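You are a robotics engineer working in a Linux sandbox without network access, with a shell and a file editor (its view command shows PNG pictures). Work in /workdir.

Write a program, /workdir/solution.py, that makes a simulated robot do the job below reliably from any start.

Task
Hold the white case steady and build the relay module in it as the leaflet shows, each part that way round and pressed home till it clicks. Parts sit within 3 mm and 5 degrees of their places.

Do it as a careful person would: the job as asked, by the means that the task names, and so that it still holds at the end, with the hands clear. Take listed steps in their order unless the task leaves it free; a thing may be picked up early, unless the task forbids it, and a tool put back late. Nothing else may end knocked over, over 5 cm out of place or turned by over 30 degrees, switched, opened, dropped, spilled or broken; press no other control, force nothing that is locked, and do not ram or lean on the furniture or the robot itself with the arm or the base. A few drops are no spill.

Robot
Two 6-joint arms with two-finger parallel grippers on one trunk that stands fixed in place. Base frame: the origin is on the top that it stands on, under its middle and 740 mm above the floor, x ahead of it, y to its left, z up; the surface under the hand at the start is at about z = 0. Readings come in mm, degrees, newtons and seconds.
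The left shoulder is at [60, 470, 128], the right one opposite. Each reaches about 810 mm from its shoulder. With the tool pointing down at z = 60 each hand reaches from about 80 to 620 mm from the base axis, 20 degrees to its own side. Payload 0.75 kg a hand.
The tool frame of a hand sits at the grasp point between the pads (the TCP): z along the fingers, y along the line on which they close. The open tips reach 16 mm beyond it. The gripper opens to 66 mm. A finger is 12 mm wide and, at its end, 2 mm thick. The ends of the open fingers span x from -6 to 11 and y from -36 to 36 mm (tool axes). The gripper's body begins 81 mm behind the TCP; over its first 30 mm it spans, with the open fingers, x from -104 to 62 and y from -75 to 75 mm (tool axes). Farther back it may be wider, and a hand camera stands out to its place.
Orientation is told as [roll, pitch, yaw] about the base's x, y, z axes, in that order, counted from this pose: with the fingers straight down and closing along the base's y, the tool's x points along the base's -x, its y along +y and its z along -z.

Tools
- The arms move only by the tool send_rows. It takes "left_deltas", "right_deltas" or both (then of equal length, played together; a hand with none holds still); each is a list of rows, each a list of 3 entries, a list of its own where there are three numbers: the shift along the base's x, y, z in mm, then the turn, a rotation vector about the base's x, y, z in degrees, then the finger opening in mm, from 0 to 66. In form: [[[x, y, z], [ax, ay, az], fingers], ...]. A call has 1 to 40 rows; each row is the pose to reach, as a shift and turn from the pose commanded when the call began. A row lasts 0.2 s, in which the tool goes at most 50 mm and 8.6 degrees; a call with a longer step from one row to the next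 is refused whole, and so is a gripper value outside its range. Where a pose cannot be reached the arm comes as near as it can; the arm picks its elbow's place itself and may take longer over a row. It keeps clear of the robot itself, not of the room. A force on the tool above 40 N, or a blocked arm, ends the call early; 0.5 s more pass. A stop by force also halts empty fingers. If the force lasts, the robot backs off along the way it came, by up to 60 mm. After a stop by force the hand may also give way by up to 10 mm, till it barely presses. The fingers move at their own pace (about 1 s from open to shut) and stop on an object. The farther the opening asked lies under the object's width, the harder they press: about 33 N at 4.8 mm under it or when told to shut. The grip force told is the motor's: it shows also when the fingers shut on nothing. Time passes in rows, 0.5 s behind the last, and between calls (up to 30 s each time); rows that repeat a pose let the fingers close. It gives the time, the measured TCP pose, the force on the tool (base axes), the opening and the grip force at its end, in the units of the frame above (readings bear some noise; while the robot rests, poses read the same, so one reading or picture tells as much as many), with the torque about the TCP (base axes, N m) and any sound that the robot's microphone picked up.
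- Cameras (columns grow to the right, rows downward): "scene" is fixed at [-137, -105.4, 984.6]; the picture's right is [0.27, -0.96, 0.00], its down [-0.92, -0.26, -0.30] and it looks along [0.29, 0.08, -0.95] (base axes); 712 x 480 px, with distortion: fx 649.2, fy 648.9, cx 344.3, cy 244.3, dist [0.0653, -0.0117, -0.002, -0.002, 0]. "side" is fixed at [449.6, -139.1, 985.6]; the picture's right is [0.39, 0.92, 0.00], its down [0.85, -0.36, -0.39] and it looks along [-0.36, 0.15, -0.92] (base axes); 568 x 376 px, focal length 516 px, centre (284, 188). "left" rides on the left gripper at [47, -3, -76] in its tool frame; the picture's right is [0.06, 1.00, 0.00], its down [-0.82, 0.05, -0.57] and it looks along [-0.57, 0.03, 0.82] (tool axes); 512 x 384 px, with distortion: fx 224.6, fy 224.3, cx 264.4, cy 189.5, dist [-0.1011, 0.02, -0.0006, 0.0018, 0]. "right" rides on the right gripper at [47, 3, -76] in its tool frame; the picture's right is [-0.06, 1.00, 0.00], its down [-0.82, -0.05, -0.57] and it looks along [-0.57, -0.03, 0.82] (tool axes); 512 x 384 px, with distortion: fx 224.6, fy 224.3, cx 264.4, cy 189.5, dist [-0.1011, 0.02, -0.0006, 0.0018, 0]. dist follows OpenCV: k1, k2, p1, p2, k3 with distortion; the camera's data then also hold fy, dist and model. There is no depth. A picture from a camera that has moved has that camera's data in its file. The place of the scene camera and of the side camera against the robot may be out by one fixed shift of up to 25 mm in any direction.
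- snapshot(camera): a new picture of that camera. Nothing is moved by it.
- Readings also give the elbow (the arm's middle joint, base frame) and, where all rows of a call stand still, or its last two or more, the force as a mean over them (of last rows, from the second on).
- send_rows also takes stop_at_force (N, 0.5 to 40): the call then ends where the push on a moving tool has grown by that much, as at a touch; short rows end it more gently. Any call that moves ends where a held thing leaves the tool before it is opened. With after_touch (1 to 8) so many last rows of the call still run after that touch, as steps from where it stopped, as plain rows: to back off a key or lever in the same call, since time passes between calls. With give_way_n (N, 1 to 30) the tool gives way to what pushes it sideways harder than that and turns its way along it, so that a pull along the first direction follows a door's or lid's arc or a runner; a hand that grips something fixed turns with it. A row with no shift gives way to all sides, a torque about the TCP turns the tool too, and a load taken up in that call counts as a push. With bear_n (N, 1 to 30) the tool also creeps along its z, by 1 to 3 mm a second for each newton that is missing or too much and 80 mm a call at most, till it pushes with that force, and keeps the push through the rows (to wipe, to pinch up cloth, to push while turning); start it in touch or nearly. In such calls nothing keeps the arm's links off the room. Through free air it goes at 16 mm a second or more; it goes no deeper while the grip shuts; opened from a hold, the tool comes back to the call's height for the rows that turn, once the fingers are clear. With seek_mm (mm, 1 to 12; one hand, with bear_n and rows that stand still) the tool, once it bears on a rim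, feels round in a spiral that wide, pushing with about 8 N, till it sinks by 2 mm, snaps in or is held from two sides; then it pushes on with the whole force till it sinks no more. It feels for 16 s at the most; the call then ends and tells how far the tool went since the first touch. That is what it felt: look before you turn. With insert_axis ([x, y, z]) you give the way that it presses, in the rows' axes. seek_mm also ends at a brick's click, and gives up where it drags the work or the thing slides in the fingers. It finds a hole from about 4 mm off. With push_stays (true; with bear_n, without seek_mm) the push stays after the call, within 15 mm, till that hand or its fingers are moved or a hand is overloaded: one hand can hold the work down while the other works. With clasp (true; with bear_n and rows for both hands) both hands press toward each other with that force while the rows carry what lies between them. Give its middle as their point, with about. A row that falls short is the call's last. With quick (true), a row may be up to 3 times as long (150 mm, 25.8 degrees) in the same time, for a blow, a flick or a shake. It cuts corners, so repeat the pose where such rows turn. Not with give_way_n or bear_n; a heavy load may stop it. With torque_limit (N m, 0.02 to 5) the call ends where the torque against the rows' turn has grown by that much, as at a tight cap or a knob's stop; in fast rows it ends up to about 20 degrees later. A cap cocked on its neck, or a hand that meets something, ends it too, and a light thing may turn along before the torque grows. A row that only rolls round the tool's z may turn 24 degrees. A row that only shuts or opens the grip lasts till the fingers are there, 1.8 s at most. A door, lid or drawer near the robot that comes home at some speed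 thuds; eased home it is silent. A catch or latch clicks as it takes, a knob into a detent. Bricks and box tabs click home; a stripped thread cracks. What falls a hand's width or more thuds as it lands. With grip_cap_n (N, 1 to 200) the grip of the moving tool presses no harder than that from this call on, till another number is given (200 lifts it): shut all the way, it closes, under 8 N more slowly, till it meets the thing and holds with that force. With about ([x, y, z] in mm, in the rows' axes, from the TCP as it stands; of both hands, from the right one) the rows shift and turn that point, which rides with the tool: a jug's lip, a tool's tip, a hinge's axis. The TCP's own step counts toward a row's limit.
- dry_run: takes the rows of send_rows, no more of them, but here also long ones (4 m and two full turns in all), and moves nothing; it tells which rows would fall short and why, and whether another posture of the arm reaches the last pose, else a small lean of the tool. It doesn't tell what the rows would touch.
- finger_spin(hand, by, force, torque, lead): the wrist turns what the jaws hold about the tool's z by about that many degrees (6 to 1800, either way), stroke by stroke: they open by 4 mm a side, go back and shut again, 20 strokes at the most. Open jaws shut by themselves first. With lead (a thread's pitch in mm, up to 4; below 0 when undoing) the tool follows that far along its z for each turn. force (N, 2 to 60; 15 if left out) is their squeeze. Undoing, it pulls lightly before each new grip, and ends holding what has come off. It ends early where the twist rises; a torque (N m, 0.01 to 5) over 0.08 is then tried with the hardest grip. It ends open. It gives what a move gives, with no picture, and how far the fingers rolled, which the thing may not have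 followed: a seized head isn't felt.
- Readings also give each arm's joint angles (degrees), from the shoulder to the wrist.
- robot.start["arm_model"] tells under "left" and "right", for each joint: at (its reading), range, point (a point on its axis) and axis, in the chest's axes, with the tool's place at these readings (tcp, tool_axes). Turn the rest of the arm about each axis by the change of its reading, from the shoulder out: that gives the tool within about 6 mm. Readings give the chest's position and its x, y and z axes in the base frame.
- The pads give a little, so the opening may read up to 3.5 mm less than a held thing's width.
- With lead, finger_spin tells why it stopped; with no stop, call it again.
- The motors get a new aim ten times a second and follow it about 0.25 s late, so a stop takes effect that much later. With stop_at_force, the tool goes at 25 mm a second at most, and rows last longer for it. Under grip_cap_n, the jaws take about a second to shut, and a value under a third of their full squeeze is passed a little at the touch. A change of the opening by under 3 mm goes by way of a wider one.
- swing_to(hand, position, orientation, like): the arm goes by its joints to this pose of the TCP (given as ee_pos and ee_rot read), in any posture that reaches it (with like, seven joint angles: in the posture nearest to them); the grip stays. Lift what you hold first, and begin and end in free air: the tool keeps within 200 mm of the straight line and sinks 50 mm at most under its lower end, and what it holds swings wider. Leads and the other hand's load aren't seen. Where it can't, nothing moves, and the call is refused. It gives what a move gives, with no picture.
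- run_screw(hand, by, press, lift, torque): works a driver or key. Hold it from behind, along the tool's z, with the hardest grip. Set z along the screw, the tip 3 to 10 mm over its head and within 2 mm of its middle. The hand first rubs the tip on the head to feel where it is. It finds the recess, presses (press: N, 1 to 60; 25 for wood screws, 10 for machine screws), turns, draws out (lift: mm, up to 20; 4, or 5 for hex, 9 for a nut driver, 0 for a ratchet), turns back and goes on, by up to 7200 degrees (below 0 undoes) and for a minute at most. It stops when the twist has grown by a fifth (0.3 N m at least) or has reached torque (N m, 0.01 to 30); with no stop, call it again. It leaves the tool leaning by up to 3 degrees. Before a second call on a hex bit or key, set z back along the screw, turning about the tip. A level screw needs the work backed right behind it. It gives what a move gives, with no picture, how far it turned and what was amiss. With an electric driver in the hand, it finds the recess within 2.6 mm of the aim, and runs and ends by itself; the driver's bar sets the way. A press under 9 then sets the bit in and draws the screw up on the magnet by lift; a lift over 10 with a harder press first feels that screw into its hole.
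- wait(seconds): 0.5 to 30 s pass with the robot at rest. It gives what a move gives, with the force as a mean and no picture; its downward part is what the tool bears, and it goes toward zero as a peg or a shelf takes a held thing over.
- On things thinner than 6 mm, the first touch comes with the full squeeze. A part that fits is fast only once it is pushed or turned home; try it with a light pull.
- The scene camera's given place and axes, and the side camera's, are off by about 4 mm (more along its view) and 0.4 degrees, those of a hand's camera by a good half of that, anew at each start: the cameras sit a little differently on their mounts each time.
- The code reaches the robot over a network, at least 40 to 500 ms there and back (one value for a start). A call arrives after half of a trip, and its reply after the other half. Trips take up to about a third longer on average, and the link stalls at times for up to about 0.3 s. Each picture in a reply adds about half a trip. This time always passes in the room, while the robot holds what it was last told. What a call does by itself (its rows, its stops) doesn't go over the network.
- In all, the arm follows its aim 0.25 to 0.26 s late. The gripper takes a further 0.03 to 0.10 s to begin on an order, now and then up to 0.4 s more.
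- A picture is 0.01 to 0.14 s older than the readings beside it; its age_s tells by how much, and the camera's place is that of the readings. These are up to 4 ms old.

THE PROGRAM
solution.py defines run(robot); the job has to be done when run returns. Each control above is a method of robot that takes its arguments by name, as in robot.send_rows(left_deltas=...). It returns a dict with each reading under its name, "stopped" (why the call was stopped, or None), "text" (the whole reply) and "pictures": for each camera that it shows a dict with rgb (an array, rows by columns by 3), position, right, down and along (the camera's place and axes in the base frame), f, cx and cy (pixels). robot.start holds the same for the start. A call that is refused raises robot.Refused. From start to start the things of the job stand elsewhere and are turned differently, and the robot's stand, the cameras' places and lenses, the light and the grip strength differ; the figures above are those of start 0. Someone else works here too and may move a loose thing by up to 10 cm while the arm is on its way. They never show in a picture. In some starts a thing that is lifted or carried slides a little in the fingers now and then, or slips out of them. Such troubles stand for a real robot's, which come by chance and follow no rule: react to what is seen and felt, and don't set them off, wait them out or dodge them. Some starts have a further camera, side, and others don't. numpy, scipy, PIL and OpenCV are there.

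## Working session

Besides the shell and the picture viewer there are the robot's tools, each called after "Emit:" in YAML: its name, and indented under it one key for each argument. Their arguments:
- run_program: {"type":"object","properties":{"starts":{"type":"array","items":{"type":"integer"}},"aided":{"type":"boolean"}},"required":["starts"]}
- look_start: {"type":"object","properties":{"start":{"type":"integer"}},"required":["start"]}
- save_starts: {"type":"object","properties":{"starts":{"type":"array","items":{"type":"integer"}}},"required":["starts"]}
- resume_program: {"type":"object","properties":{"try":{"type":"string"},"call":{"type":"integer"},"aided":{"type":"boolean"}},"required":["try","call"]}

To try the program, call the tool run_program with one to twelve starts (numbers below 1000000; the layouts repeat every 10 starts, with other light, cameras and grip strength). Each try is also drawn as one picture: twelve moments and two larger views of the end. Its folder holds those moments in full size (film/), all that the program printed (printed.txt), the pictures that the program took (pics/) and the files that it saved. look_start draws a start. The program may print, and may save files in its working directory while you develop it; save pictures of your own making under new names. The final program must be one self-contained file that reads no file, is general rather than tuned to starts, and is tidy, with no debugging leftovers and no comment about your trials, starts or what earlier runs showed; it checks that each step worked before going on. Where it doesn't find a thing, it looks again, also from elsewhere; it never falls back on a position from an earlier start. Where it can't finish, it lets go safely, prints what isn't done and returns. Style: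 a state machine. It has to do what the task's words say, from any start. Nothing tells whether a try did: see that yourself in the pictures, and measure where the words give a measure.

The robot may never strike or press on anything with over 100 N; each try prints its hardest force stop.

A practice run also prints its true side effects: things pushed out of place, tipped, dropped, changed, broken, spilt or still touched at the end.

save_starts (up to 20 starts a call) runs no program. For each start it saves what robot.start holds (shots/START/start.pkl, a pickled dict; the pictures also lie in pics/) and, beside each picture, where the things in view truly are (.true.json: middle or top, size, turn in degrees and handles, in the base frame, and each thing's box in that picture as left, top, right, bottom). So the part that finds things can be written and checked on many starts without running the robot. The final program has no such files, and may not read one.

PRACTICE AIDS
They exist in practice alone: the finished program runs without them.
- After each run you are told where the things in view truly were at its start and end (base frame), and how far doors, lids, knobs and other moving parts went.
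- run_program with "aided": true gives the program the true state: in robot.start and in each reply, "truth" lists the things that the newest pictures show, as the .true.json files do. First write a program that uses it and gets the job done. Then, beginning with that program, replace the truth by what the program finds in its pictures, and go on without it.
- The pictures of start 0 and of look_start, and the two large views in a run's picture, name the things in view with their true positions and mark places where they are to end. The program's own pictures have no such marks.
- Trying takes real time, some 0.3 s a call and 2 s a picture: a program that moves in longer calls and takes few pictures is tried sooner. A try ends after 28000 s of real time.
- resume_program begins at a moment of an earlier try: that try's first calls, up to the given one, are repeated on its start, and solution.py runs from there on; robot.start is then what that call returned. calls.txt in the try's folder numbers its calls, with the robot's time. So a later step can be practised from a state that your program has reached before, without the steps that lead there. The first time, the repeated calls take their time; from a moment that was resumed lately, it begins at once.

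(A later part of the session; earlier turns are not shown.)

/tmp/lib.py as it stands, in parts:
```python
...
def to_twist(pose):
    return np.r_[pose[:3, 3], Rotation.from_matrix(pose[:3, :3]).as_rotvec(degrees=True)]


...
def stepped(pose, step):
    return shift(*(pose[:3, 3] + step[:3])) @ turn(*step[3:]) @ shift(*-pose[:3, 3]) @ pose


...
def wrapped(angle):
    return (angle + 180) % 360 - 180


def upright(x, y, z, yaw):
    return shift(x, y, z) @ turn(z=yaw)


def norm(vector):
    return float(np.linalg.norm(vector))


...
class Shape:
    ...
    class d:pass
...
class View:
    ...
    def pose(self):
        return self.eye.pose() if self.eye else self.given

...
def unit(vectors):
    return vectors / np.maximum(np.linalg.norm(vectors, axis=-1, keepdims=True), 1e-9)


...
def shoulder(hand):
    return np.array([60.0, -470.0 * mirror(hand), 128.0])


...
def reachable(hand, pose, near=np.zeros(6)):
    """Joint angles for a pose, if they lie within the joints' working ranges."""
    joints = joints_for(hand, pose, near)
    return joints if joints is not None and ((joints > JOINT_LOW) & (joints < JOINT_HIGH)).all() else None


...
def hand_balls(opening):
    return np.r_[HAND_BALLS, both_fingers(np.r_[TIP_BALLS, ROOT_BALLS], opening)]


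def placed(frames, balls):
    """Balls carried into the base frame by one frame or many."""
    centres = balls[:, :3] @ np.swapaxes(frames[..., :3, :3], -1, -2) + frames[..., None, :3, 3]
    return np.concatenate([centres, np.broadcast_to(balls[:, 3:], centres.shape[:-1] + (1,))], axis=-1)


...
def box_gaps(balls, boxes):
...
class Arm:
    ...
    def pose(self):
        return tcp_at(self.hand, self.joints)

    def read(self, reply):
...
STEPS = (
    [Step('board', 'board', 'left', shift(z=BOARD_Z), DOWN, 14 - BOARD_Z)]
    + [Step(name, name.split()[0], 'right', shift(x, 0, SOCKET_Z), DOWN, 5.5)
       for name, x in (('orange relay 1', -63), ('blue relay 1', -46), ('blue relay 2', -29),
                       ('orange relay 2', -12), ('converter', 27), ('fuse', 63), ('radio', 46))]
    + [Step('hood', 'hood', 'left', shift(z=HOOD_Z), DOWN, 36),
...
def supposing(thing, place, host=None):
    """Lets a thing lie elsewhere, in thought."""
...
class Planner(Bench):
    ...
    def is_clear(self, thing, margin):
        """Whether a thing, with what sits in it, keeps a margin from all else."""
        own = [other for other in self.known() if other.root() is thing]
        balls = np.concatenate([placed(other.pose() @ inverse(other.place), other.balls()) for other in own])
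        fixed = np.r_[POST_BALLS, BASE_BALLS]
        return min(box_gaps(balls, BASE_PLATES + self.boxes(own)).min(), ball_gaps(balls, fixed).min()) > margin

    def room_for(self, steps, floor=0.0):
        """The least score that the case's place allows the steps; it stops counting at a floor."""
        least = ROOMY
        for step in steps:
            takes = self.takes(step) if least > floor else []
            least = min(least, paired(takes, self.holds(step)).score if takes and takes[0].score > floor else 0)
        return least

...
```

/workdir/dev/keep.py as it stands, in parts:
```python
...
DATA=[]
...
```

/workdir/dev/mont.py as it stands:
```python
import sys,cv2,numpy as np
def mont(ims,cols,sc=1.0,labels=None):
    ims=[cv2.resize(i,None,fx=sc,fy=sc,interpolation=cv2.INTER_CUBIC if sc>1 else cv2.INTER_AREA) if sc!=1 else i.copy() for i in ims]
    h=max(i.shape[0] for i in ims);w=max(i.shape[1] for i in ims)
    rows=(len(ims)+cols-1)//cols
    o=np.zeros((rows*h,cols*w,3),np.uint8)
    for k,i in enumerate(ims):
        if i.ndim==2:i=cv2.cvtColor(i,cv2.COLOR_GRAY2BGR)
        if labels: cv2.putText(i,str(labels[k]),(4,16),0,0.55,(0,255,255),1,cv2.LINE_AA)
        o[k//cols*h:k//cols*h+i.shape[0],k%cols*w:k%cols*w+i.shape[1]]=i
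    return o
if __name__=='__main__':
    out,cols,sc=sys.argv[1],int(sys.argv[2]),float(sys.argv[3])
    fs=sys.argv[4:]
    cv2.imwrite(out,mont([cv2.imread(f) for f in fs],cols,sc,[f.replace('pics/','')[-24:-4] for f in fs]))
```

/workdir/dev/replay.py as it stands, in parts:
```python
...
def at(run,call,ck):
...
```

View /workdir/runs/039_start43/film.png

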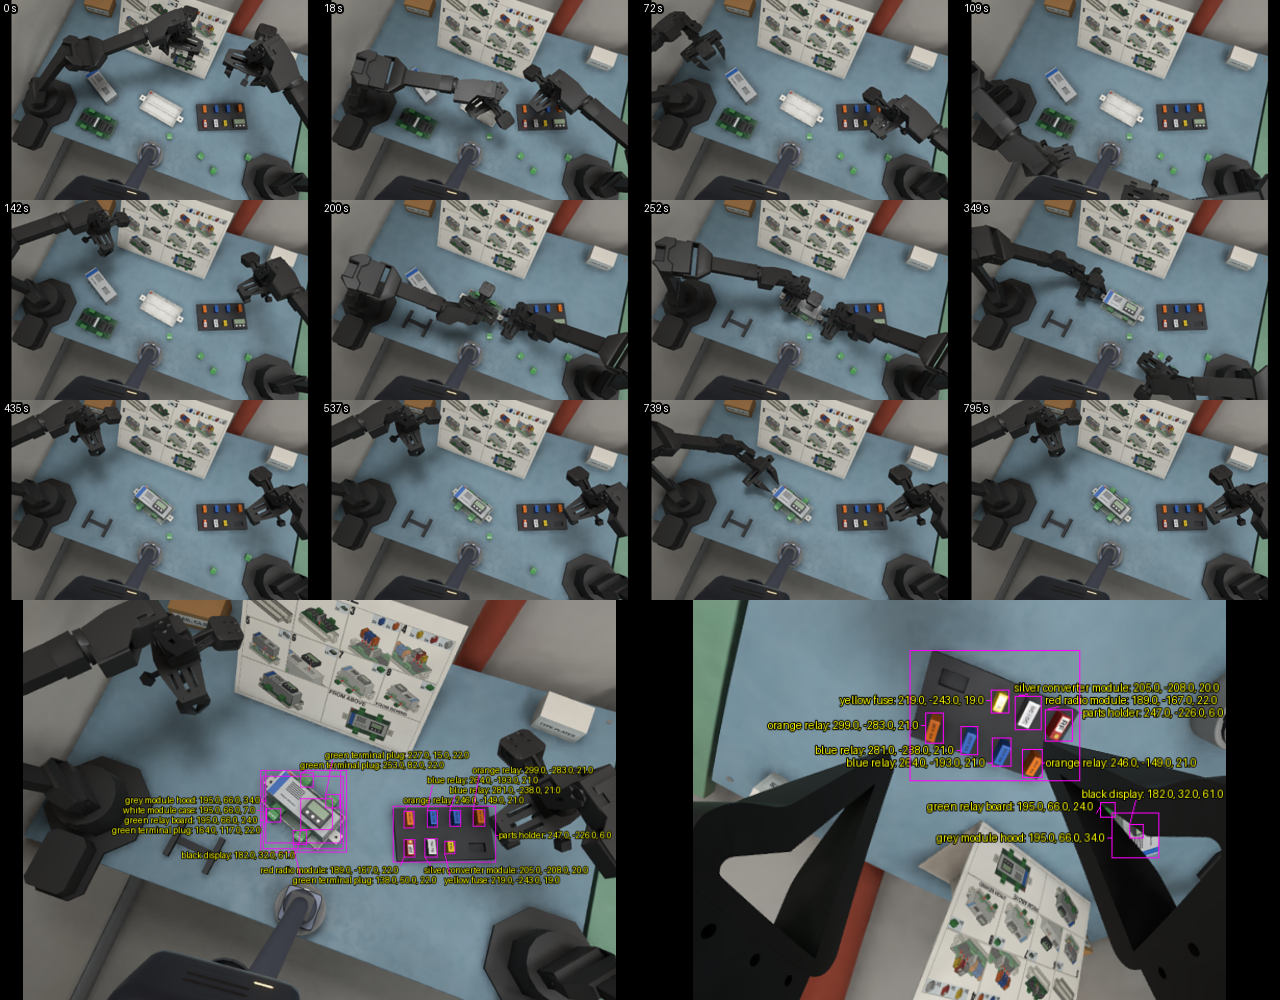

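```bash
cd /workdir/runs; awk '/CK.*CHOOSE board/{f++} f>=2' 039_start40/trace.txt | cut -c1-330 | tail -50; echo ======;  awk '/CK.*CHOOSE display/{f=1} f' 039_start46/trace.txt | grep -v "^   see\|^   rate"| cut -c1-330 | tail -70
```

```text
   rate 97 left hood q 0.77 sup 0.90 at [185. 322.  -2.] -102 tilt 0.3
   rate 97 left hood q 0.27 sup 0.45 at [185. 322.  -2.] 78 tilt 0.3
   rate 97 left hood q 0.09 sup 0.15 at [344. 349.   1.] -117 tilt 4.9
   rate 97 left hood q 0.15 sup 0.25 at [198. 384.  -3.] -101 tilt 3.8
 chart [-0.9  0.1  0.1  2.6  0.7  4.5 -1.  -0.   0.1  2.   1.4  2.9] [  1.  -14.1  -3.9] [('tray', 190, -232, -76), ('case', 165, 37, -64), ('hood', 189, 321, -102), ('leaflet', 381, 120, -90), ('plug 1', -32, -344, 121), ('plug 2', -4, -260, 61), ('plug 3', 60, -203, -65), ('plug 4', -69, -114, -81)]
CK 97 (97) CHOOSE hood 227s
  ! 98 ['every row is in reach']
  ! 99 ["left hand would fall short: row 1 (row 1: the arm would meet the robot's body; short by 24.0 mm and 5.0 degrees; no clear posture reaches the last pose from here; it does with the tool turned by [2.0, 12.0, -9.0] degrees about the base axes)"]
  ! 100 ['left hand would fall short: row 1 (row 1: joint 6 at its end (1 is at the shoulder); short by 86.0 mm and 107.0 degrees; no clear posture reaches the last pose from here; it does with the tool turned by [-8.0, 11.0, -5.0] degrees about the base axes)']
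  ! 101 ['left hand would fall short: row 1 (row 1: joint 6 at its end (1 is at the shoulder); short by 84.0 mm and 104.0 degrees; another posture of the arm reaches the last pose)']
  ! 102 ['every row is in reach']
  plan 13 take 14 hood y0p-30 hold 16 y180p-40 x (89.3, 0)
CK 102 (102) HOLD hood 228s
   rate 105 right case q 0.58 sup 0.83 at [167.  38.  -2.] -64 tilt 0.1
   rate 105 right case q 0.58 sup 0.83 at [167.  39.  -2.] -64 tilt 0.2
   see 107 case sup 0.79 n 360 [-0.   0.4 -0.1  0.   0.1  0. ] tilt 0.2 z -1.1
CK 112 (112) PICK hood 247s
   rate 114 left case q 0.59 sup 0.77 at [166.  36.  -0.] -65 tilt 0.2
   rate 114 left case q 0.62 sup 0.77 at [166.  36.  -0.] -65 tilt 0.2
   see 116 case sup 0.77 n 468 [ 0.5 -0.3  0.5  0.2 -0.1 -0. ] tilt 0.1 z 0.1
   rate 118 left hood q 0.87 sup 0.98 at [187. 322.  -1.] -102 tilt 0.3
   see 120 hood sup 0.96 n 195 [-0.7  0.2  0.5  0.1  0.2 -0.1] tilt 0.1 z -0.4
  ! 121 ["left hand out of reach, approached as far as the arm can: row 3 (row 3: the arm would meet the robot's body; short by 7.0 mm and 0.0 degrees)"]
PICK: the left arm was held up: out of reach
CK 121 (121) RECOVER hood 272s
CK 130 (130) CHOOSE hood 294s
  ! 131 ["left hand would fall short: row 1 (row 1: the arm would meet the robot's body; short by 4.0 mm and 1.0 degrees; no clear posture reaches the last pose from here; it does with the tool turned by [2.0, 12.0, -9.0] degrees about the base axes)"]
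  ! 132 ["left hand would fall short: row 1 (row 1: the arm would meet the robot's body; short by 4.0 mm and 2.0 degrees; no clear posture reaches the last pose from here; it does with the tool turned by [-9.0, 11.0, -5.0] degrees about the base axes)"]
  ! 133 ['every row is in reach']
  ! 134 ['every row is in reach']
  ! 135 ['every row is in reach']
  plan 10 take 10 hood y180p24 hold 15 y180p-34 x (89.3, 0)
CK 135 (135) HOLD hood 295s
   rate 137 right case q 0.71 sup 0.83 at [163.  37.  -1.] -64 tilt 0.1
   see 139 case sup 0.79 n 395 [ 0.2 -0.4 -1.4 -0.1 -0.2 -0.1] tilt 0.2 z -2.3
CK 144 (144) PICK hood 308s
   rate 146 left case q 0.57 sup 0.77 at [162.  37.   1.] -65 tilt 0.4
   rate 146 left case q 0.57 sup 0.77 at [162.  37.   1.] -65 tilt 0.4
   see 148 case sup 0.77 n 782 [ 0.1 -0.1 -0.2  0.3 -0.2  0.1] tilt 0.7 z 0.6
   rate 151 left hood q 0.88 sup 0.97 at [187. 323.  -1.] -102 tilt 1.0
   see 153 hood sup 0.96 n 236 [-0.   0.5 -0.1 -0.   0.4  0.1] tilt 0.6 z -1.0
  ! 154 ["left hand out of reach, approached as far as the arm can: row 3 (row 3: the arm would meet the robot's body; short by 5.0 mm and 0.0 degrees)"]
PICK: the left arm was held up: out of reach
CK 154 (154) RECOVER hood 357s
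CK 163 (163) CHOOSE hood 383s
  plan 10 take 10 hood y180p24 hold 15 y180p-34 x (89.3, 0)
CK 163 (163) FINISH hood 383s
 chart [-1.   0.2 -0.1  2.6  0.8  4.4 -1.1 -0.1  0.1  2.1  1.5  2.8] [  0.9 -14.2  -3.8] [('tray', 190, -232, -76), ('case', 165, 37, -64), ('hood', 188, 322, -102), ('leaflet', 381, 120, -90), ('plug 1', -32, -345, 121), ('plug 2', -4, -261, 61), ('plug 3', 60, -203, -65), ('plug 4', -69, -114, -81)]
Not done: hood, display, front left plug, front right plug, back right plug, back left plug
real 383s cpu 34s
======
CK 143 (143) CHOOSE display 322s
  ! 144 ['right hand would fall short: row 1 (row 1: joint 6 at its end (1 is at the shoulder); short by 277.0 mm and 86.0 degrees; another posture of the arm reaches the last pose)']
  ! 145 ['right hand would fall short: row 1 (row 1: joint 6 at its end (1 is at the shoulder); short by 274.0 mm and 85.0 degrees; another posture of the arm reaches the last pose)']
  ! 146 ['every row is in reach']
  ! 147 ['every row is in reach']
  ! 148 ['right hand would fall short: row 1 (row 1: joint 6 at its end (1 is at the shoulder); short by 281.0 mm and 87.0 degrees; another posture of the arm reaches the last pose)']
  ! 149 ['right hand would fall short: row 1 (row 1: joint 6 at its end (1 is at the shoulder); short by 270.0 mm and 84.0 degrees; no clear posture reaches the last pose from here; it does with the tool turned by [-1.0, -15.0, 0.0] degrees about the base axes)']
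  plan 11 take 14 plug 1 y90p-6 hold 13 y0p-54 x (-89.3, 0)
CK 149 (149) HOLD front left plug 324s
CK 165 (165) PICK front left plug 355s
CK 176 (176) ALIGN front left plug 385s
  offset 180 17.7 [-0.6  0.  -0.2] [-0.1 -0.3  0.2] F [-0.8  2.7  3.2] case [183.   30.4  -1.9] -67.0 [-0.2  2.1  3.5]
  offset 184 9.9 [-0.8  0.  -0.6] [ 0.5 -0.   0.2] F [ 0.9  8.7 -2.4] case [182.9  30.6  -1.7] -67.1 [0.5 1.9 4.5]
  offset 188 10.8 [-0.1  0.  -0.8] [ 0.   0.2 -0.1] F [-1.3 -4.7 -3.5] case [182.7  30.3  -1.7] -67.2 [0.5 1.9 4.2]
  offset 189 10.5 [-0.2  0.  -0.7] [ 0.1  0.2 -0.2] F [-1.3 -4.7 -3.5] case [182.6  30.2  -1.8] -67.0 [0.5 1.9 4.2]
CK 189 (189) PRESS front left plug 428s
  offset 189 10.5 [-0.2  0.  -0.7] [ 0.1  0.2 -0.2] F [-1.3 -4.7 -3.5] case [182.6  30.2  -1.8] -67.0 [0.5 1.9 4.2]
  offset 191 9.2 [-0.6  0.  -0.6] [-0.2  0.2 -0. ] F [ -2.8 -13.7  -1.6] case [182.9  30.5  -1.7] -67.1 [0.1 1.3 4.6]
  offset 193 8.1 [-0.2  0.  -0.7] [-0.2  0.   0.3] F [-6.3 -8.4  1. ] case [183.1  30.8  -1.6] -67.1 [ 6.5  3.7 -1.6]
  offset 195 6.6 [ 0.1  0.  -0.6] [-0.1 -0.  -0.1] F [ -9.6 -16.3  -1.7] case [183.3  30.7  -1.7] -66.5 [ 9.   6.3 -0.5]
  ! 196 ['heard: snap']
  offset 197 2.3 [ 0.4  0.  -0.4] [-0.1 -0.  -0.3] F [-12.  -10.4   0.8] case [183.1  30.5  -1.6] -66.0 [11.4  5.8 -1.6]
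CK 199 (199) RELEASE front left plug 448s
CK 202 (202) CHOOSE front left plug 455s
CK 202 (202) MAKE_ROOM front right plug 463s
 chart [-1.5  0.1  0.5 -0.   3.1 -2.2  0.6  0.4 -0.1  0.8 -1.  -2.2] [-16.2 -14.7   0.4] [('tray', 239, -231, -87), ('case', 198, 7, -55), ('leaflet', 440, -6, -97), ('plug 2', 85, -124, -96), ('plug 3', 40, -225, -56), ('plug 4', 6, -299, 86)]
CK 223 (223) CHOOSE front right plug 515s
CK 223 (223) MAKE_ROOM front right plug 524s
 chart [-1.5  0.1  0.3  0.   3.4 -2.2  0.6  0.4 -0.1  0.8 -1.  -2.2] [-16.2 -15.    0.1] [('tray', 238, -232, -87), ('case', 186, 50, -56), ('leaflet', 440, -7, -97), ('plug 2', 85, -125, -96), ('plug 3', 40, -226, -56), ('plug 4', 6, -299, 86)]
CK 240 (240) CHOOSE front right plug 565s
  ! 241 ["right hand would fall short: row 1 (row 1: the arm would meet the robot's body; short by 45.0 mm and 19.0 degrees; no clear posture reaches the last pose from here; it does with the tool turned by [-1.0, -15.0, 0.0] degrees about the base axes)"]
  ! 242 ["right hand would fall short: row 1 (row 1: the arm would meet the robot's body; short by 15.0 mm and 2.0 degrees; no clear posture reaches the last pose from here; it does with the tool turned by [-15.0, 1.0, 0.0] degrees about the base axes)"]
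  ! 243 ["right hand would fall short: row 1 (row 1: the arm would meet the robot's body; short by 48.0 mm and 21.0 degrees; no clear posture reaches the last pose from here; it does with the tool turned by [-1.0, -15.0, 0.0] degrees about the base axes)"]
  ! 244 ['every row is in reach']
  ! 245 ["right hand would fall short: row 1 (row 1: the arm would meet the robot's body; short by 52.0 mm and 23.0 degrees; no clear posture reaches the last pose from here; it does with the tool turned by [-11.0, -10.0, 2.0] degrees about the base axes)"]
  ! 246 ['every row is in reach']
  ! 247 ["right hand would fall short: row 1 (row 1: the arm would meet the robot's body; short by 54.0 mm and 24.0 degrees; no clear posture reaches the last pose from here; it does with the tool turned by [-11.0, -10.0, 3.0] degrees about the base axes)"]
  ! 248 ['every row is in reach']
  ! 249 ["right hand would fall short: row 1 (row 1: the arm would meet the robot's body; short by 56.0 mm and 25.0 degrees; no clear posture reaches the last pose from here; it does with the tool turned by [-10.0, -10.0, 4.0] degrees about the base axes)"]
  ! 250 ['every row is in reach']
  ! 251 ['every row is in reach']
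CK 251 (251) RELAY front right plug 568s
  ! 255 ["right hand out of reach, approached as far as the arm can: row 5 (row 5: the arm would meet the robot's body; short by 8.0 mm and 0.0 degrees)"]
RELAY: the right arm was held up: out of reach
CK 255 (255) RECOVER front right plug 575s
CK 260 (260) CHOOSE front right plug 579s
CHOOSE: there is no room to put the front right plug in
CK 260 (260) RECOVER front right plug 579s
CK 265 (265) CHOOSE front right plug 582s
CHOOSE: there is no room to put the front right plug in
CK 265 (265) RECOVER front right plug 582s
CK 269 (269) CHOOSE front right plug 585s
CK 269 (269) FINISH front right plug 585s
 chart [-1.5  0.1  0.3  0.   3.4 -2.3  0.6  0.4 -0.2  0.8 -1.  -2.2] [-16.1 -14.9   0.1] [('tray', 238, -232, -87), ('case', 186, 50, -56), ('leaflet', 440, -7, -97), ('plug 2', 85, -124, -96), ('plug 3', 40, -225, -56), ('plug 4', 6, -299, 84)]
Not done: front right plug, back right plug, back left plug
real 587s cpu 60s
```

```bash
cd /workdir/dev; cat keep.py; cat e20.py; cat ld.py; cat replay.py | head -40
```

```text
exec(open('/tmp/lib.py').read())
import pickle,re
DATA=[]
for k,poses,t in pickle.load(open('/workdir/runs/038_start30/dry.pkl','rb')):
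    m=re.search(r'\(row (\d+): (.*?); short by ([\d.]+) mm and ([\d.]+)(.*)',t)
    if m:
        i=int(m[1])-6
        DATA.append((k,poses,i,m[2],float(m[3])))
    else:DATA.append((k,poses,None,t,0))
def main(r):
    link=Link(r);arm=link.arms['right'];S=shoulder('right');out=[];rng=np.random.default_rng(0)
    here=arm.read_pose
    def ask(poses,op=36):
        rows=[[s[:3].tolist(),s[3:].tolist(),op] for s in (step_between(here,p) for p in poses)]
        return r.r.dry_run(right_deltas=rows)['text']
    while len(out)<420:
        post=len(out)>=240
        az,z,yaw,pitch,roll=rng.uniform(40,135),rng.choice([16,16,16,40,70]),rng.uniform(-180,180),rng.uniform(-36,24),0
        C=S;R=np.arange(260,109,-5)
        if post:az,C,R=rng.uniform(-150,60),np.zeros(3),np.arange(200,49,-5)
        d=np.array([np.cos(np.radians(az)),np.sin(np.radians(az)),0])
        poses=[pointing((*(C+d*rr)[:2],z),yaw,pitch,roll) for rr in R]
        J=postures_for('right',poses)
        if len(J)<20 or min(j[4] for j in J)<12:continue
        up=reachable('right',above(poses[0],100))
        if up is None:continue
        lead=list(tcp_at('right',np.linspace(arm.joints,up,6)[1:]))
        try:t=ask(lead+poses[:len(J)])
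        except r.Refused as e:t=str(e)
        out.append(((az,z,yaw,pitch,post),poses[:len(J)],t))
    pickle.dump(out,open('dry.pkl','wb'))
import pickle,glob,sys,cv2,numpy as np
from mont import mont
def load(run):
    d=glob.glob(f'/workdir/runs/{run:03d}_*')[0] if isinstance(run,int) else run
    return unpack(pickle.load(open(d+'/log.pkl','rb')))
def unpack(x):
    for n,k,r in x[1]:
        for p in r.get('pictures',{}).values():
            if p['rgb'].ndim<3:p['rgb']=cv2.imdecode(p['rgb'],1)
    return x
def pic(l,i): 
    return list(l[i][2]['pictures'].values())[0]
def bgr(p): return p['rgb'][...,::-1].copy()
"""offline: job+view at a snapshot call of a run"""
import pickle,glob,json,time,sys
exec(open('/tmp/lib.py').read())
from mont import mont
from ld import load
class Fake:
    def __init__(s,start):s.start=start;s.Refused=Exception;s.log=[];s.notes=[];s.base=0;s.t0=time.time()
def logof(run):return load(sorted(glob.glob(f'/workdir/runs/{run}*'))[0])
def at(run,call,ck):
    global REC
    s,l=logof(run);REC=r=Fake(s);job=restore(*ck)
    for n,k,rep in l[:call]:
        if 'left_ee_pos' in rep:
            for a in job.arms.values():a.read(rep)
    if l[call-1][0]!='snapshot':return job,None
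    r.snapshot=lambda camera:l[call-1][2]
    cam=l[call-1][1]['camera']
    if cam in HANDS:return job,job.look(job.arms[cam])
    v=job.snapshot(cam);v.eye=Eye(job.chart,cam,v.given);return job,v
def draw(view,fits,sc=1.5,gamma=.75):
    o=cv2.resize((255*(view.rgb[...,::-1]/255)**gamma).astype(np.uint8),None,fx=sc,fy=sc,interpolation=cv2.INTER_CUBIC)
    for f in fits:
        e=f.edges
        if e is None:continue
        a=view.project(apply(f.pose,e.points-e.halves*.5));b=view.project(apply(f.pose,e.points+e.halves*.5))
        for p,q,w in zip(a,b,e.weight):cv2.line(o,tuple(np.round(((p+.5)*sc-.5)*16).astype(int)),tuple(np.round(((q+.5)*sc-.5)*16).astype(int)),(0,255,255) if w>.45 else (0,0,255),1,cv2.LINE_AA,4)
    return o
```

```bash
cd /workdir/dev; cat > q.py <<'EOF'
exec(open('keep.py').read())
from collections import Counter
print(Counter((d[0][4],d[3][:60]) for d in DATA))
B=[]
for k,poses,i,why,short in DATA:
    if i is not None and i>0 and 'body' in why and not k[4]:
        p=poses[i].copy();d=unit(poses[0][:3,3]-poses[-1][:3,3]);p[:3,3]+=d*min(short,5);B.append((k,p))
print(len(B))
S=shoulder('right')
P=np.array([p for k,p in B]);K=np.array([k[:4] for k,p in B])
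balls=placed(P,hand_balls(36))
a=np.linalg.norm(balls[...,:2]-S[:2],axis=2)-104;b=balls[...,2]-79
g=np.hypot(np.maximum(a,0),np.maximum(b,0))-balls[...,3]
res=g.min(1);who=g.argmin(1)
print(res.mean(),res.std())
HB=hand_balls(36)
for w in np.unique(who):print(w,HB[w],(who==w).sum(),res[who==w].mean().round(1),res[who==w].std().round(1))
import matplotlib;matplotlib.use('agg');import matplotlib.pyplot as plt
f,ax=plt.subplots(2,2,figsize=(13,9));rel=wrapped(K[:,2]-K[:,0]);r=np.linalg.norm(P[:,:2,3]-S[:2],axis=1)
ax[0,0].scatter(K[:,0],res,c=K[:,1]);ax[0,1].scatter(rel,res,c=K[:,3]);ax[1,0].scatter(rel,r,c=K[:,3],s=K[:,1]);ax[1,1].scatter(K[:,3],res,c=rel)
plt.savefig('/workdir/v/a.png')
EOF
timeout 100 python3 q.py
```

```text
Counter({(False, "the arm would meet the robot's body"): 182, (True, "the arm would meet the robot's body"): 128, (False, 'joint 6 at its end (1 is at the shoulder)'): 56, (True, 'joint 6 at its end (1 is at the shoulder)'): 40, (True, 'the arm would meet the other arm'): 8, (True, 'every row is in reach'): 4, (False, 'every row is in reach'): 2})
182
12.85236439119758 6.963966046431528
0 [ 10. -64. -94.  15.] 6 12.2 3.6
6 [ 10.  64. -94.  15.] 6 9.0 3.8
7 [-11. -65. -94.  15.] 10 15.5 1.8
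13 [-11.  65. -94.  15.] 1 22.6 0.0
16 [ 50.   0. -81.  14.] 22 7.4 4.6
19 [ -98.   12. -112.   15.] 1 3.1 0.0
21 [ -98.  -12. -112.   15.] 5 5.4 2.3
23 [ 6.9 19.5 14.5  1.5] 3 8.6 3.5
31 [ 7.5 22.5 -6.   4.5] 2 5.1 1.5
33 [  7.   26.  -16.    7.5] 4 8.8 3.0
34 [ -6.  32. -33.  12.] 1 18.3 0.0
35 [  9.  32. -33.  12.] 8 15.6 4.3
36 [ -8.  40. -55.  17.] 7 16.1 4.7
37 [ 10.  40. -55.  18.] 28 10.2 5.3
39 [  6.9 -19.5  14.5   1.5] 5 10.2 7.2
48 [ -4.  -26.  -16.    7.5] 3 16.3 8.5
49 [  7.  -26.  -16.    7.5] 3 16.1 8.1
50 [ -6. -32. -33.  12.] 5 20.3 4.5
51 [  9. -32. -33.  12.] 7 16.0 5.7
52 [ -8. -40. -55.  17.] 31 17.5 8.7
53 [ 10. -40. -55.  18.] 24 13.5 5.1Traceback (most recent call last):
  File "/workdir/dev/q.py", line 18, in <module>
    import matplotlib;matplotlib.use('agg');import matplotlib.pyplot as plt
    ^^^^^^^^^^^^^^^^^
ModuleNotFoundError: No module named 'matplotlib'
```

```bash
cd /workdir/dev; cat > q.py <<'EOF'
exec(open('keep.py').read())
from scipy.optimize import least_squares
B=[]
for k,poses,i,why,short in DATA:
    if i is not None and i>0 and 'body' in why and not k[4]:
        p=poses[i].copy();d=unit(poses[0][:3,3]-poses[-1][:3,3]);p[:3,3]+=d*min(short,5);B.append((k,p,short))
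S=shoulder('right')
P=np.array([b[1] for b in B]);K=np.array([b[0][:4] for b in B]);print(np.percentile([b[2] for b in B],[0,10,50,90,100]))
HB=hand_balls(36);balls=placed(P,HB)
a=np.linalg.norm(balls[...,:2]-S[:2],axis=2)-104;b=balls[...,2]-79
g=np.hypot(np.maximum(a,0),np.maximum(b,0))-balls[...,3]
res=g.min(1);who=g.argmin(1);c=balls[np.arange(len(P)),who];az=np.degrees(np.arctan2(c[:,1]-S[1],c[:,0]-S[0]))
for lo in range(20,160,10):
    m=(az>=lo)&(az<lo+10)
    if m.any():print(lo,m.sum(),res[m].mean().round(1),res[m].std().round(1))
for lo in range(0,140,15):
    m=(c[:,2]>=lo)&(c[:,2]<lo+15)
    if m.any():print('z',lo,m.sum(),res[m].mean().round(1),res[m].std().round(1))
def boxgap(balls,x):
    cx,cy,yaw,hx,hy,H,m=x[:7]
    return box_gaps(balls,[(upright(S[0]+cx,S[1]+cy,0,yaw),np.array([-hx,-hy,-50]),np.array([hx,hy,H]))])-m
for yaw in (0,20,45,70):
    f=least_squares(lambda x:np.r_[boxgap(balls,x).min(1),0.1*(x[6]-10)],[0,0,yaw,102,102,79,10]);print(f.x.round(1),f.fun.std())
def cyl(balls,x):
    a=np.linalg.norm(balls[...,:2]-S[:2]-x[:2],axis=2)-x[2];b=balls[...,2]-x[3]
    return np.hypot(np.maximum(a,0),np.maximum(b,0))+np.minimum(np.maximum(a,b),0)-balls[...,3]-x[4]
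f=least_squares(lambda x:np.r_[cyl(balls,x).min(1),0.01*(x[4]-10)],[0,0,104,79,10]);print(f.x.round(1),f.fun.std())
def sph(balls,x):return np.linalg.norm(balls[...,:3]-np.r_[S[:2],0]-x[:3],axis=2)-x[3]-balls[...,3]
f=least_squares(lambda x:sph(balls,x).min(1),[0,0,30,120]);print(f.x.round(1),f.fun.std())
EOF
timeout 200 python3 q.py
```

```text
[3.  4.  5.5 7.  9. ]
20 4 7.7 5.3
30 8 19.8 4.3
40 6 15.5 3.3
50 22 14.0 6.7
60 21 6.3 5.0
70 13 8.0 4.0
80 17 9.0 5.1
90 27 12.9 3.8
100 14 13.3 5.1
110 14 15.3 4.9
120 18 16.2 4.7
130 12 14.9 5.4
140 5 25.9 16.2
z 0 4 4.2 3.2
z 15 1 17.1 0.0
z 45 3 14.4 2.5
z 60 61 13.8 8.1
z 75 30 10.4 6.3
z 90 73 12.9 6.2
z 105 10 17.0 2.2
[  0.9 -48.5  -2.5 129.  194.4 131.4 -44.5] 7.686283946236038
[ -0.7  21.5   3.2 178.1 168.7 173.8 -89.1] 8.174434981786387
[ 37.7 -86.4  36.2 140.8 224.2 111.5 -25.8] 11.502288154283352
[-10.5 -42.1  77.7 183.8 115.9 121.3 -35.3] 7.213660546564557
[ -3.8 -35.2 176.3 110.4 -28.4] 5.298262532654257
[ -5.   -4.3  19.8 130.2] 8.899303053029495
```

```bash
cd /workdir/dev; cat > q.py <<'EOF'
exec(open('keep.py').read())
from scipy.optimize import least_squares
B=[]
for k,poses,i,why,short in DATA:
    if i is not None and i>0 and 'body' in why and not k[4]:
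        p=poses[i].copy();d=unit(poses[0][:3,3]-poses[-1][:3,3]);p[:3,3]+=d*short;B.append((k,p,short))
S=shoulder('right')
P=np.array([b[1] for b in B]);K=np.array([b[0][:4] for b in B])
HB=hand_balls(36);balls=placed(P,HB)
grp=np.r_[[0]*14,1,2,3,3,4,4,4,4,([5]*10+[6]*2+[7]*2+[8]*2)*2]
def gaps(x):
    R,R2,H,m=x[:4];off=x[4:13];amp=x[13:]
    d=balls[...,:2]-S[:2];az=np.degrees(np.arctan2(d[...,1],d[...,0]))
    r=np.linalg.norm(d,axis=2)-np.interp(az,np.arange(15,170,15),amp);z=balls[...,2]
    A=np.array([R,0.]);Bp=np.array([R2,H]);C=np.array([0,H]);p=np.stack([r,z],-1)
    def seg(a,b):
        t=np.clip((p-a)@(b-a)/((b-a)@(b-a)),0,1);return np.linalg.norm(p-a-t[...,None]*(b-a),axis=-1)
    n=np.array([H,R-R2]);ins=((p-A)@n<0)&(z<H)
    return np.minimum(seg(A,Bp),seg(Bp,C))*np.where(ins,-1,1)-balls[...,3]-off[grp]-m
x0=np.r_[104,104,79,12,np.zeros(9),np.zeros(11)]
f=least_squares(lambda x:np.r_[gaps(x).min(1),.15*(x-x0)],x0,loss='soft_l1',f_scale=3);print(f.x.round(1),f.fun[:len(P)].std(),np.percentile(f.fun[:len(P)],[0,5,25,50,75,95,100]).round(1))
r=f.fun[:len(P)];who=gaps(f.x).argmin(1)
for i in np.argsort(-abs(r))[:14]:print(K[i].round(),wrapped(K[i,2]-K[i,0]).round(),r[i].round(1),HB[who[i]],norm(P[i][:2,3]-S[:2]).__round__(),reachable('right',P[i]).round())
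EOF
timeout 200 python3 q.py
```

```text
[101.5 113.8  81.7   3.9   0.4  -0.    0.   -4.   -4.8  -6.2  -2.9   6.6   3.3  -3.5   6.2   2.8  -2.4 -13.   -3.1   1.6   1.8  -0.8  19.    0. ] 4.22703919280515 [-9.4 -7.3 -2.5  0.2  2.3  5.2 27.5]
[134.  16.  -5. -11.] -140.0 27.5 [ -8. -40. -55.  17.] 198 [140.  -7. 144.  -8.  52. 151.]
[125.  16.  -7. -22.] -132.0 9.9 [ -8. -40. -55.  17.] 167 [139.  -5. 145. -14.  59. 156.]
[ 47.  40.  29. -25.] -18.0 -9.4 [ 10. -40. -55.  18.] 174 [ 62. -39. 165. -23.  35.  50.]
[111.  40. 130. -21.] 19.0 -9.3 [ 10.  40. -55.  18.] 167 [ 98. -40. 164.  18.  38. -44.]
[ 43.  16.  98. -35.] 55.0 -8.6 [ 10.  64. -94.  15.] 215 [  11.   -8.  156.   54.   45. -131.]
[127.  16.  99. -24.] -28.0 -8.6 [ 50.   0. -81.  14.] 192 [144. -24. 164. -38.  28.  77.]
[ 79.  16. 148. -33.] 69.0 -8.0 [ 10.  64. -94.  15.] 195 [  45.   -7.  154.   44.   51. -136.]
[123.  70. 104. -25.] -19.0 -7.8 [  9. -32. -33.  12.] 147 [145. -55. 164. -20.  53.  51.]
[66. 40. 62. -2.] -3.0 -7.7 [  9. -32. -33.  12.] 136 [ 66. -34. 158.  -0.  53.   4.]
[ 95.  70.  62. -24.] -33.0 -7.6 [  9. -32. -33.  12.] 146 [125. -49. 162. -25.  58.  75.]
[105.  16. 117.  18.] 12.0 -7.4 [  9.  32. -33.  12.] 127 [109. -13. 152.  -3.  58.  -6.]
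[74. 40. 63. -3.] -10.0 -7.3 [ 10. -40. -55.  18.] 139 [ 74. -33. 158.  -1.  53.  12.]
[53. 40. 80. -4.] 27.0 -7.1 [ 10.  40. -55.  18.] 147 [ 50. -33. 158.   3.  51. -32.]
[52. 16. 53.  1.] 1.0 -7.0 [ 10. -40. -55.  18.] 138 [ 52. -25. 159.  -0.  47.  -1.]
```

```bash
cd /workdir/dev; cat > q.py <<'EOF'
exec(open('replay.py').read())
STEPS[1:8]=[]
job,_=at('039_start46',202,('039_start46',202))
print(to_twist(job.berth),to_twist(job.case.pose()))
P=STEPS[-4:]
for yaw in (-19,-10,0,10,19):
    print('yaw',yaw)
    for x in (-15,0,15,30,45):
        row=[]
        for y in (-60,-40,-20,0,20,40):
            place=stepped(job.berth,np.array([x,y,0,0,0,yaw]))
            with supposing(job.case,place):
                row.append(('%2.0f %2.0f %2.0f'%tuple(job.room_for([s]) for s in P[1:]))+(' ' if job.is_clear(job.case,10) else 'x'))
        print('%3d'%x,' | '.join(row))
EOF
timeout 500 python3 q.py
```

```text
[185.8  28.6   0.    0.    0.  -66.3] [182.8  31.8   0.    0.    0.  -66.3]
yaw -19
-15  0  0 13x |  1  1 12  |  0  1  9  |  0  0  7  |  0  3  3  |  2 13  0 
  0  0  0 13x |  2  0 10  |  1  1  8  |  0  0  6  |  0  2  3  |  2 12  0 
 15  0  0 12x |  2  0 10  |  2  1  7  |  0  0  6  |  1  2  0  |  5 12  0 
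 30  0  0 11x |  3  0  9  |  4  2  7  |  2  0  5  |  3  3  0  | 12 11  0 
 45  0  0 10x |  3  0  8  |  4  0  5  |  1  0  3  |  6  2  0  | 14 10  0 
yaw -10
-15  0  0 10x |  1  2  9  |  0  2  8  |  0  2  6  |  0  7  2  |  1 15  0 
  0  0  0  9x |  2  2  9  |  1  2  7  |  1  1  6  |  1  7  0  |  1 15  0 
 15  0  0  8x |  3  2  9  |  1  1  7  |  1  1  4  |  5  7  0  |  9 15  0 
 30  0  0  8x |  2  1  8  |  1  1  6  |  0  0  2  |  5  6  0  | 12 13  0 
 45  0  0  8x |  2  0  7  |  1  0  5  |  0  0  2  |  5  4  0  | 12 12  0 
yaw 0
-15  0  0  9x |  0  6  7  |  0  3  6  |  1  6  4  |  7 15  0  |  2 15  0 
  0  0  0  9x |  0  5  7  |  0  2  6  |  1  5  3  |  8 15  0  | 10 15  0 
 15  0  0  8x |  1  4  7  |  0  2  6  |  1  4  1  |  9 15  0  | 13 15  0 
 30  0  0  7x |  1  5  7  |  1  2  5  |  1  5  1  |  9 15  0  | 11 15  0 
 45  0  0  7x |  1  1  6  |  1  2  4  |  1  3  1  |  2  5  0  |  3  7  0 
yaw 10
-15  0  0  8x |  0  7  4  |  0  7  3  |  5 13  2  | 10 15  0  | 11 15  0 
  0  0  0  8x |  0  4  4  |  0  6  3  |  5 13  1  | 11 15  0  | 11 15  0 
 15  0  1  6x |  0 11  4  |  2 12  3  |  4 13  0  |  6 14  0  |  7 15  0 
 30  0  0  5x |  0  1  4  |  0  3  3  |  0  4  0  |  1  6  0  |  1  9  0 
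 45  0  0  6x |  0  0  5  |  0  0  2  |  0  0  0  |  0  0  0  |  0  0  0 
yaw 19
-15  0  1  0  |  0 10  3  |  4 15  2  |  8 15  1  | 11 15  0  | 11 15  0 
  0  0  8  0  |  0 13  4  |  2 13  2  |  4 14  0  |  5 15  0  |  7 15  0 
 15  0  1  3  |  0  7  5  |  0  8  2  |  0  8  0  |  1 10  0  |  1 11  0 
 30  0  0  6  |  0  0  3  |  0  1  3  |  0  2  0  |  0  2  0  |  0  3  0 
 45  0  0  6x |  0  0  4  |  0  0  1  |  0  0  0  |  0  0  0  |  0  0  0 
```

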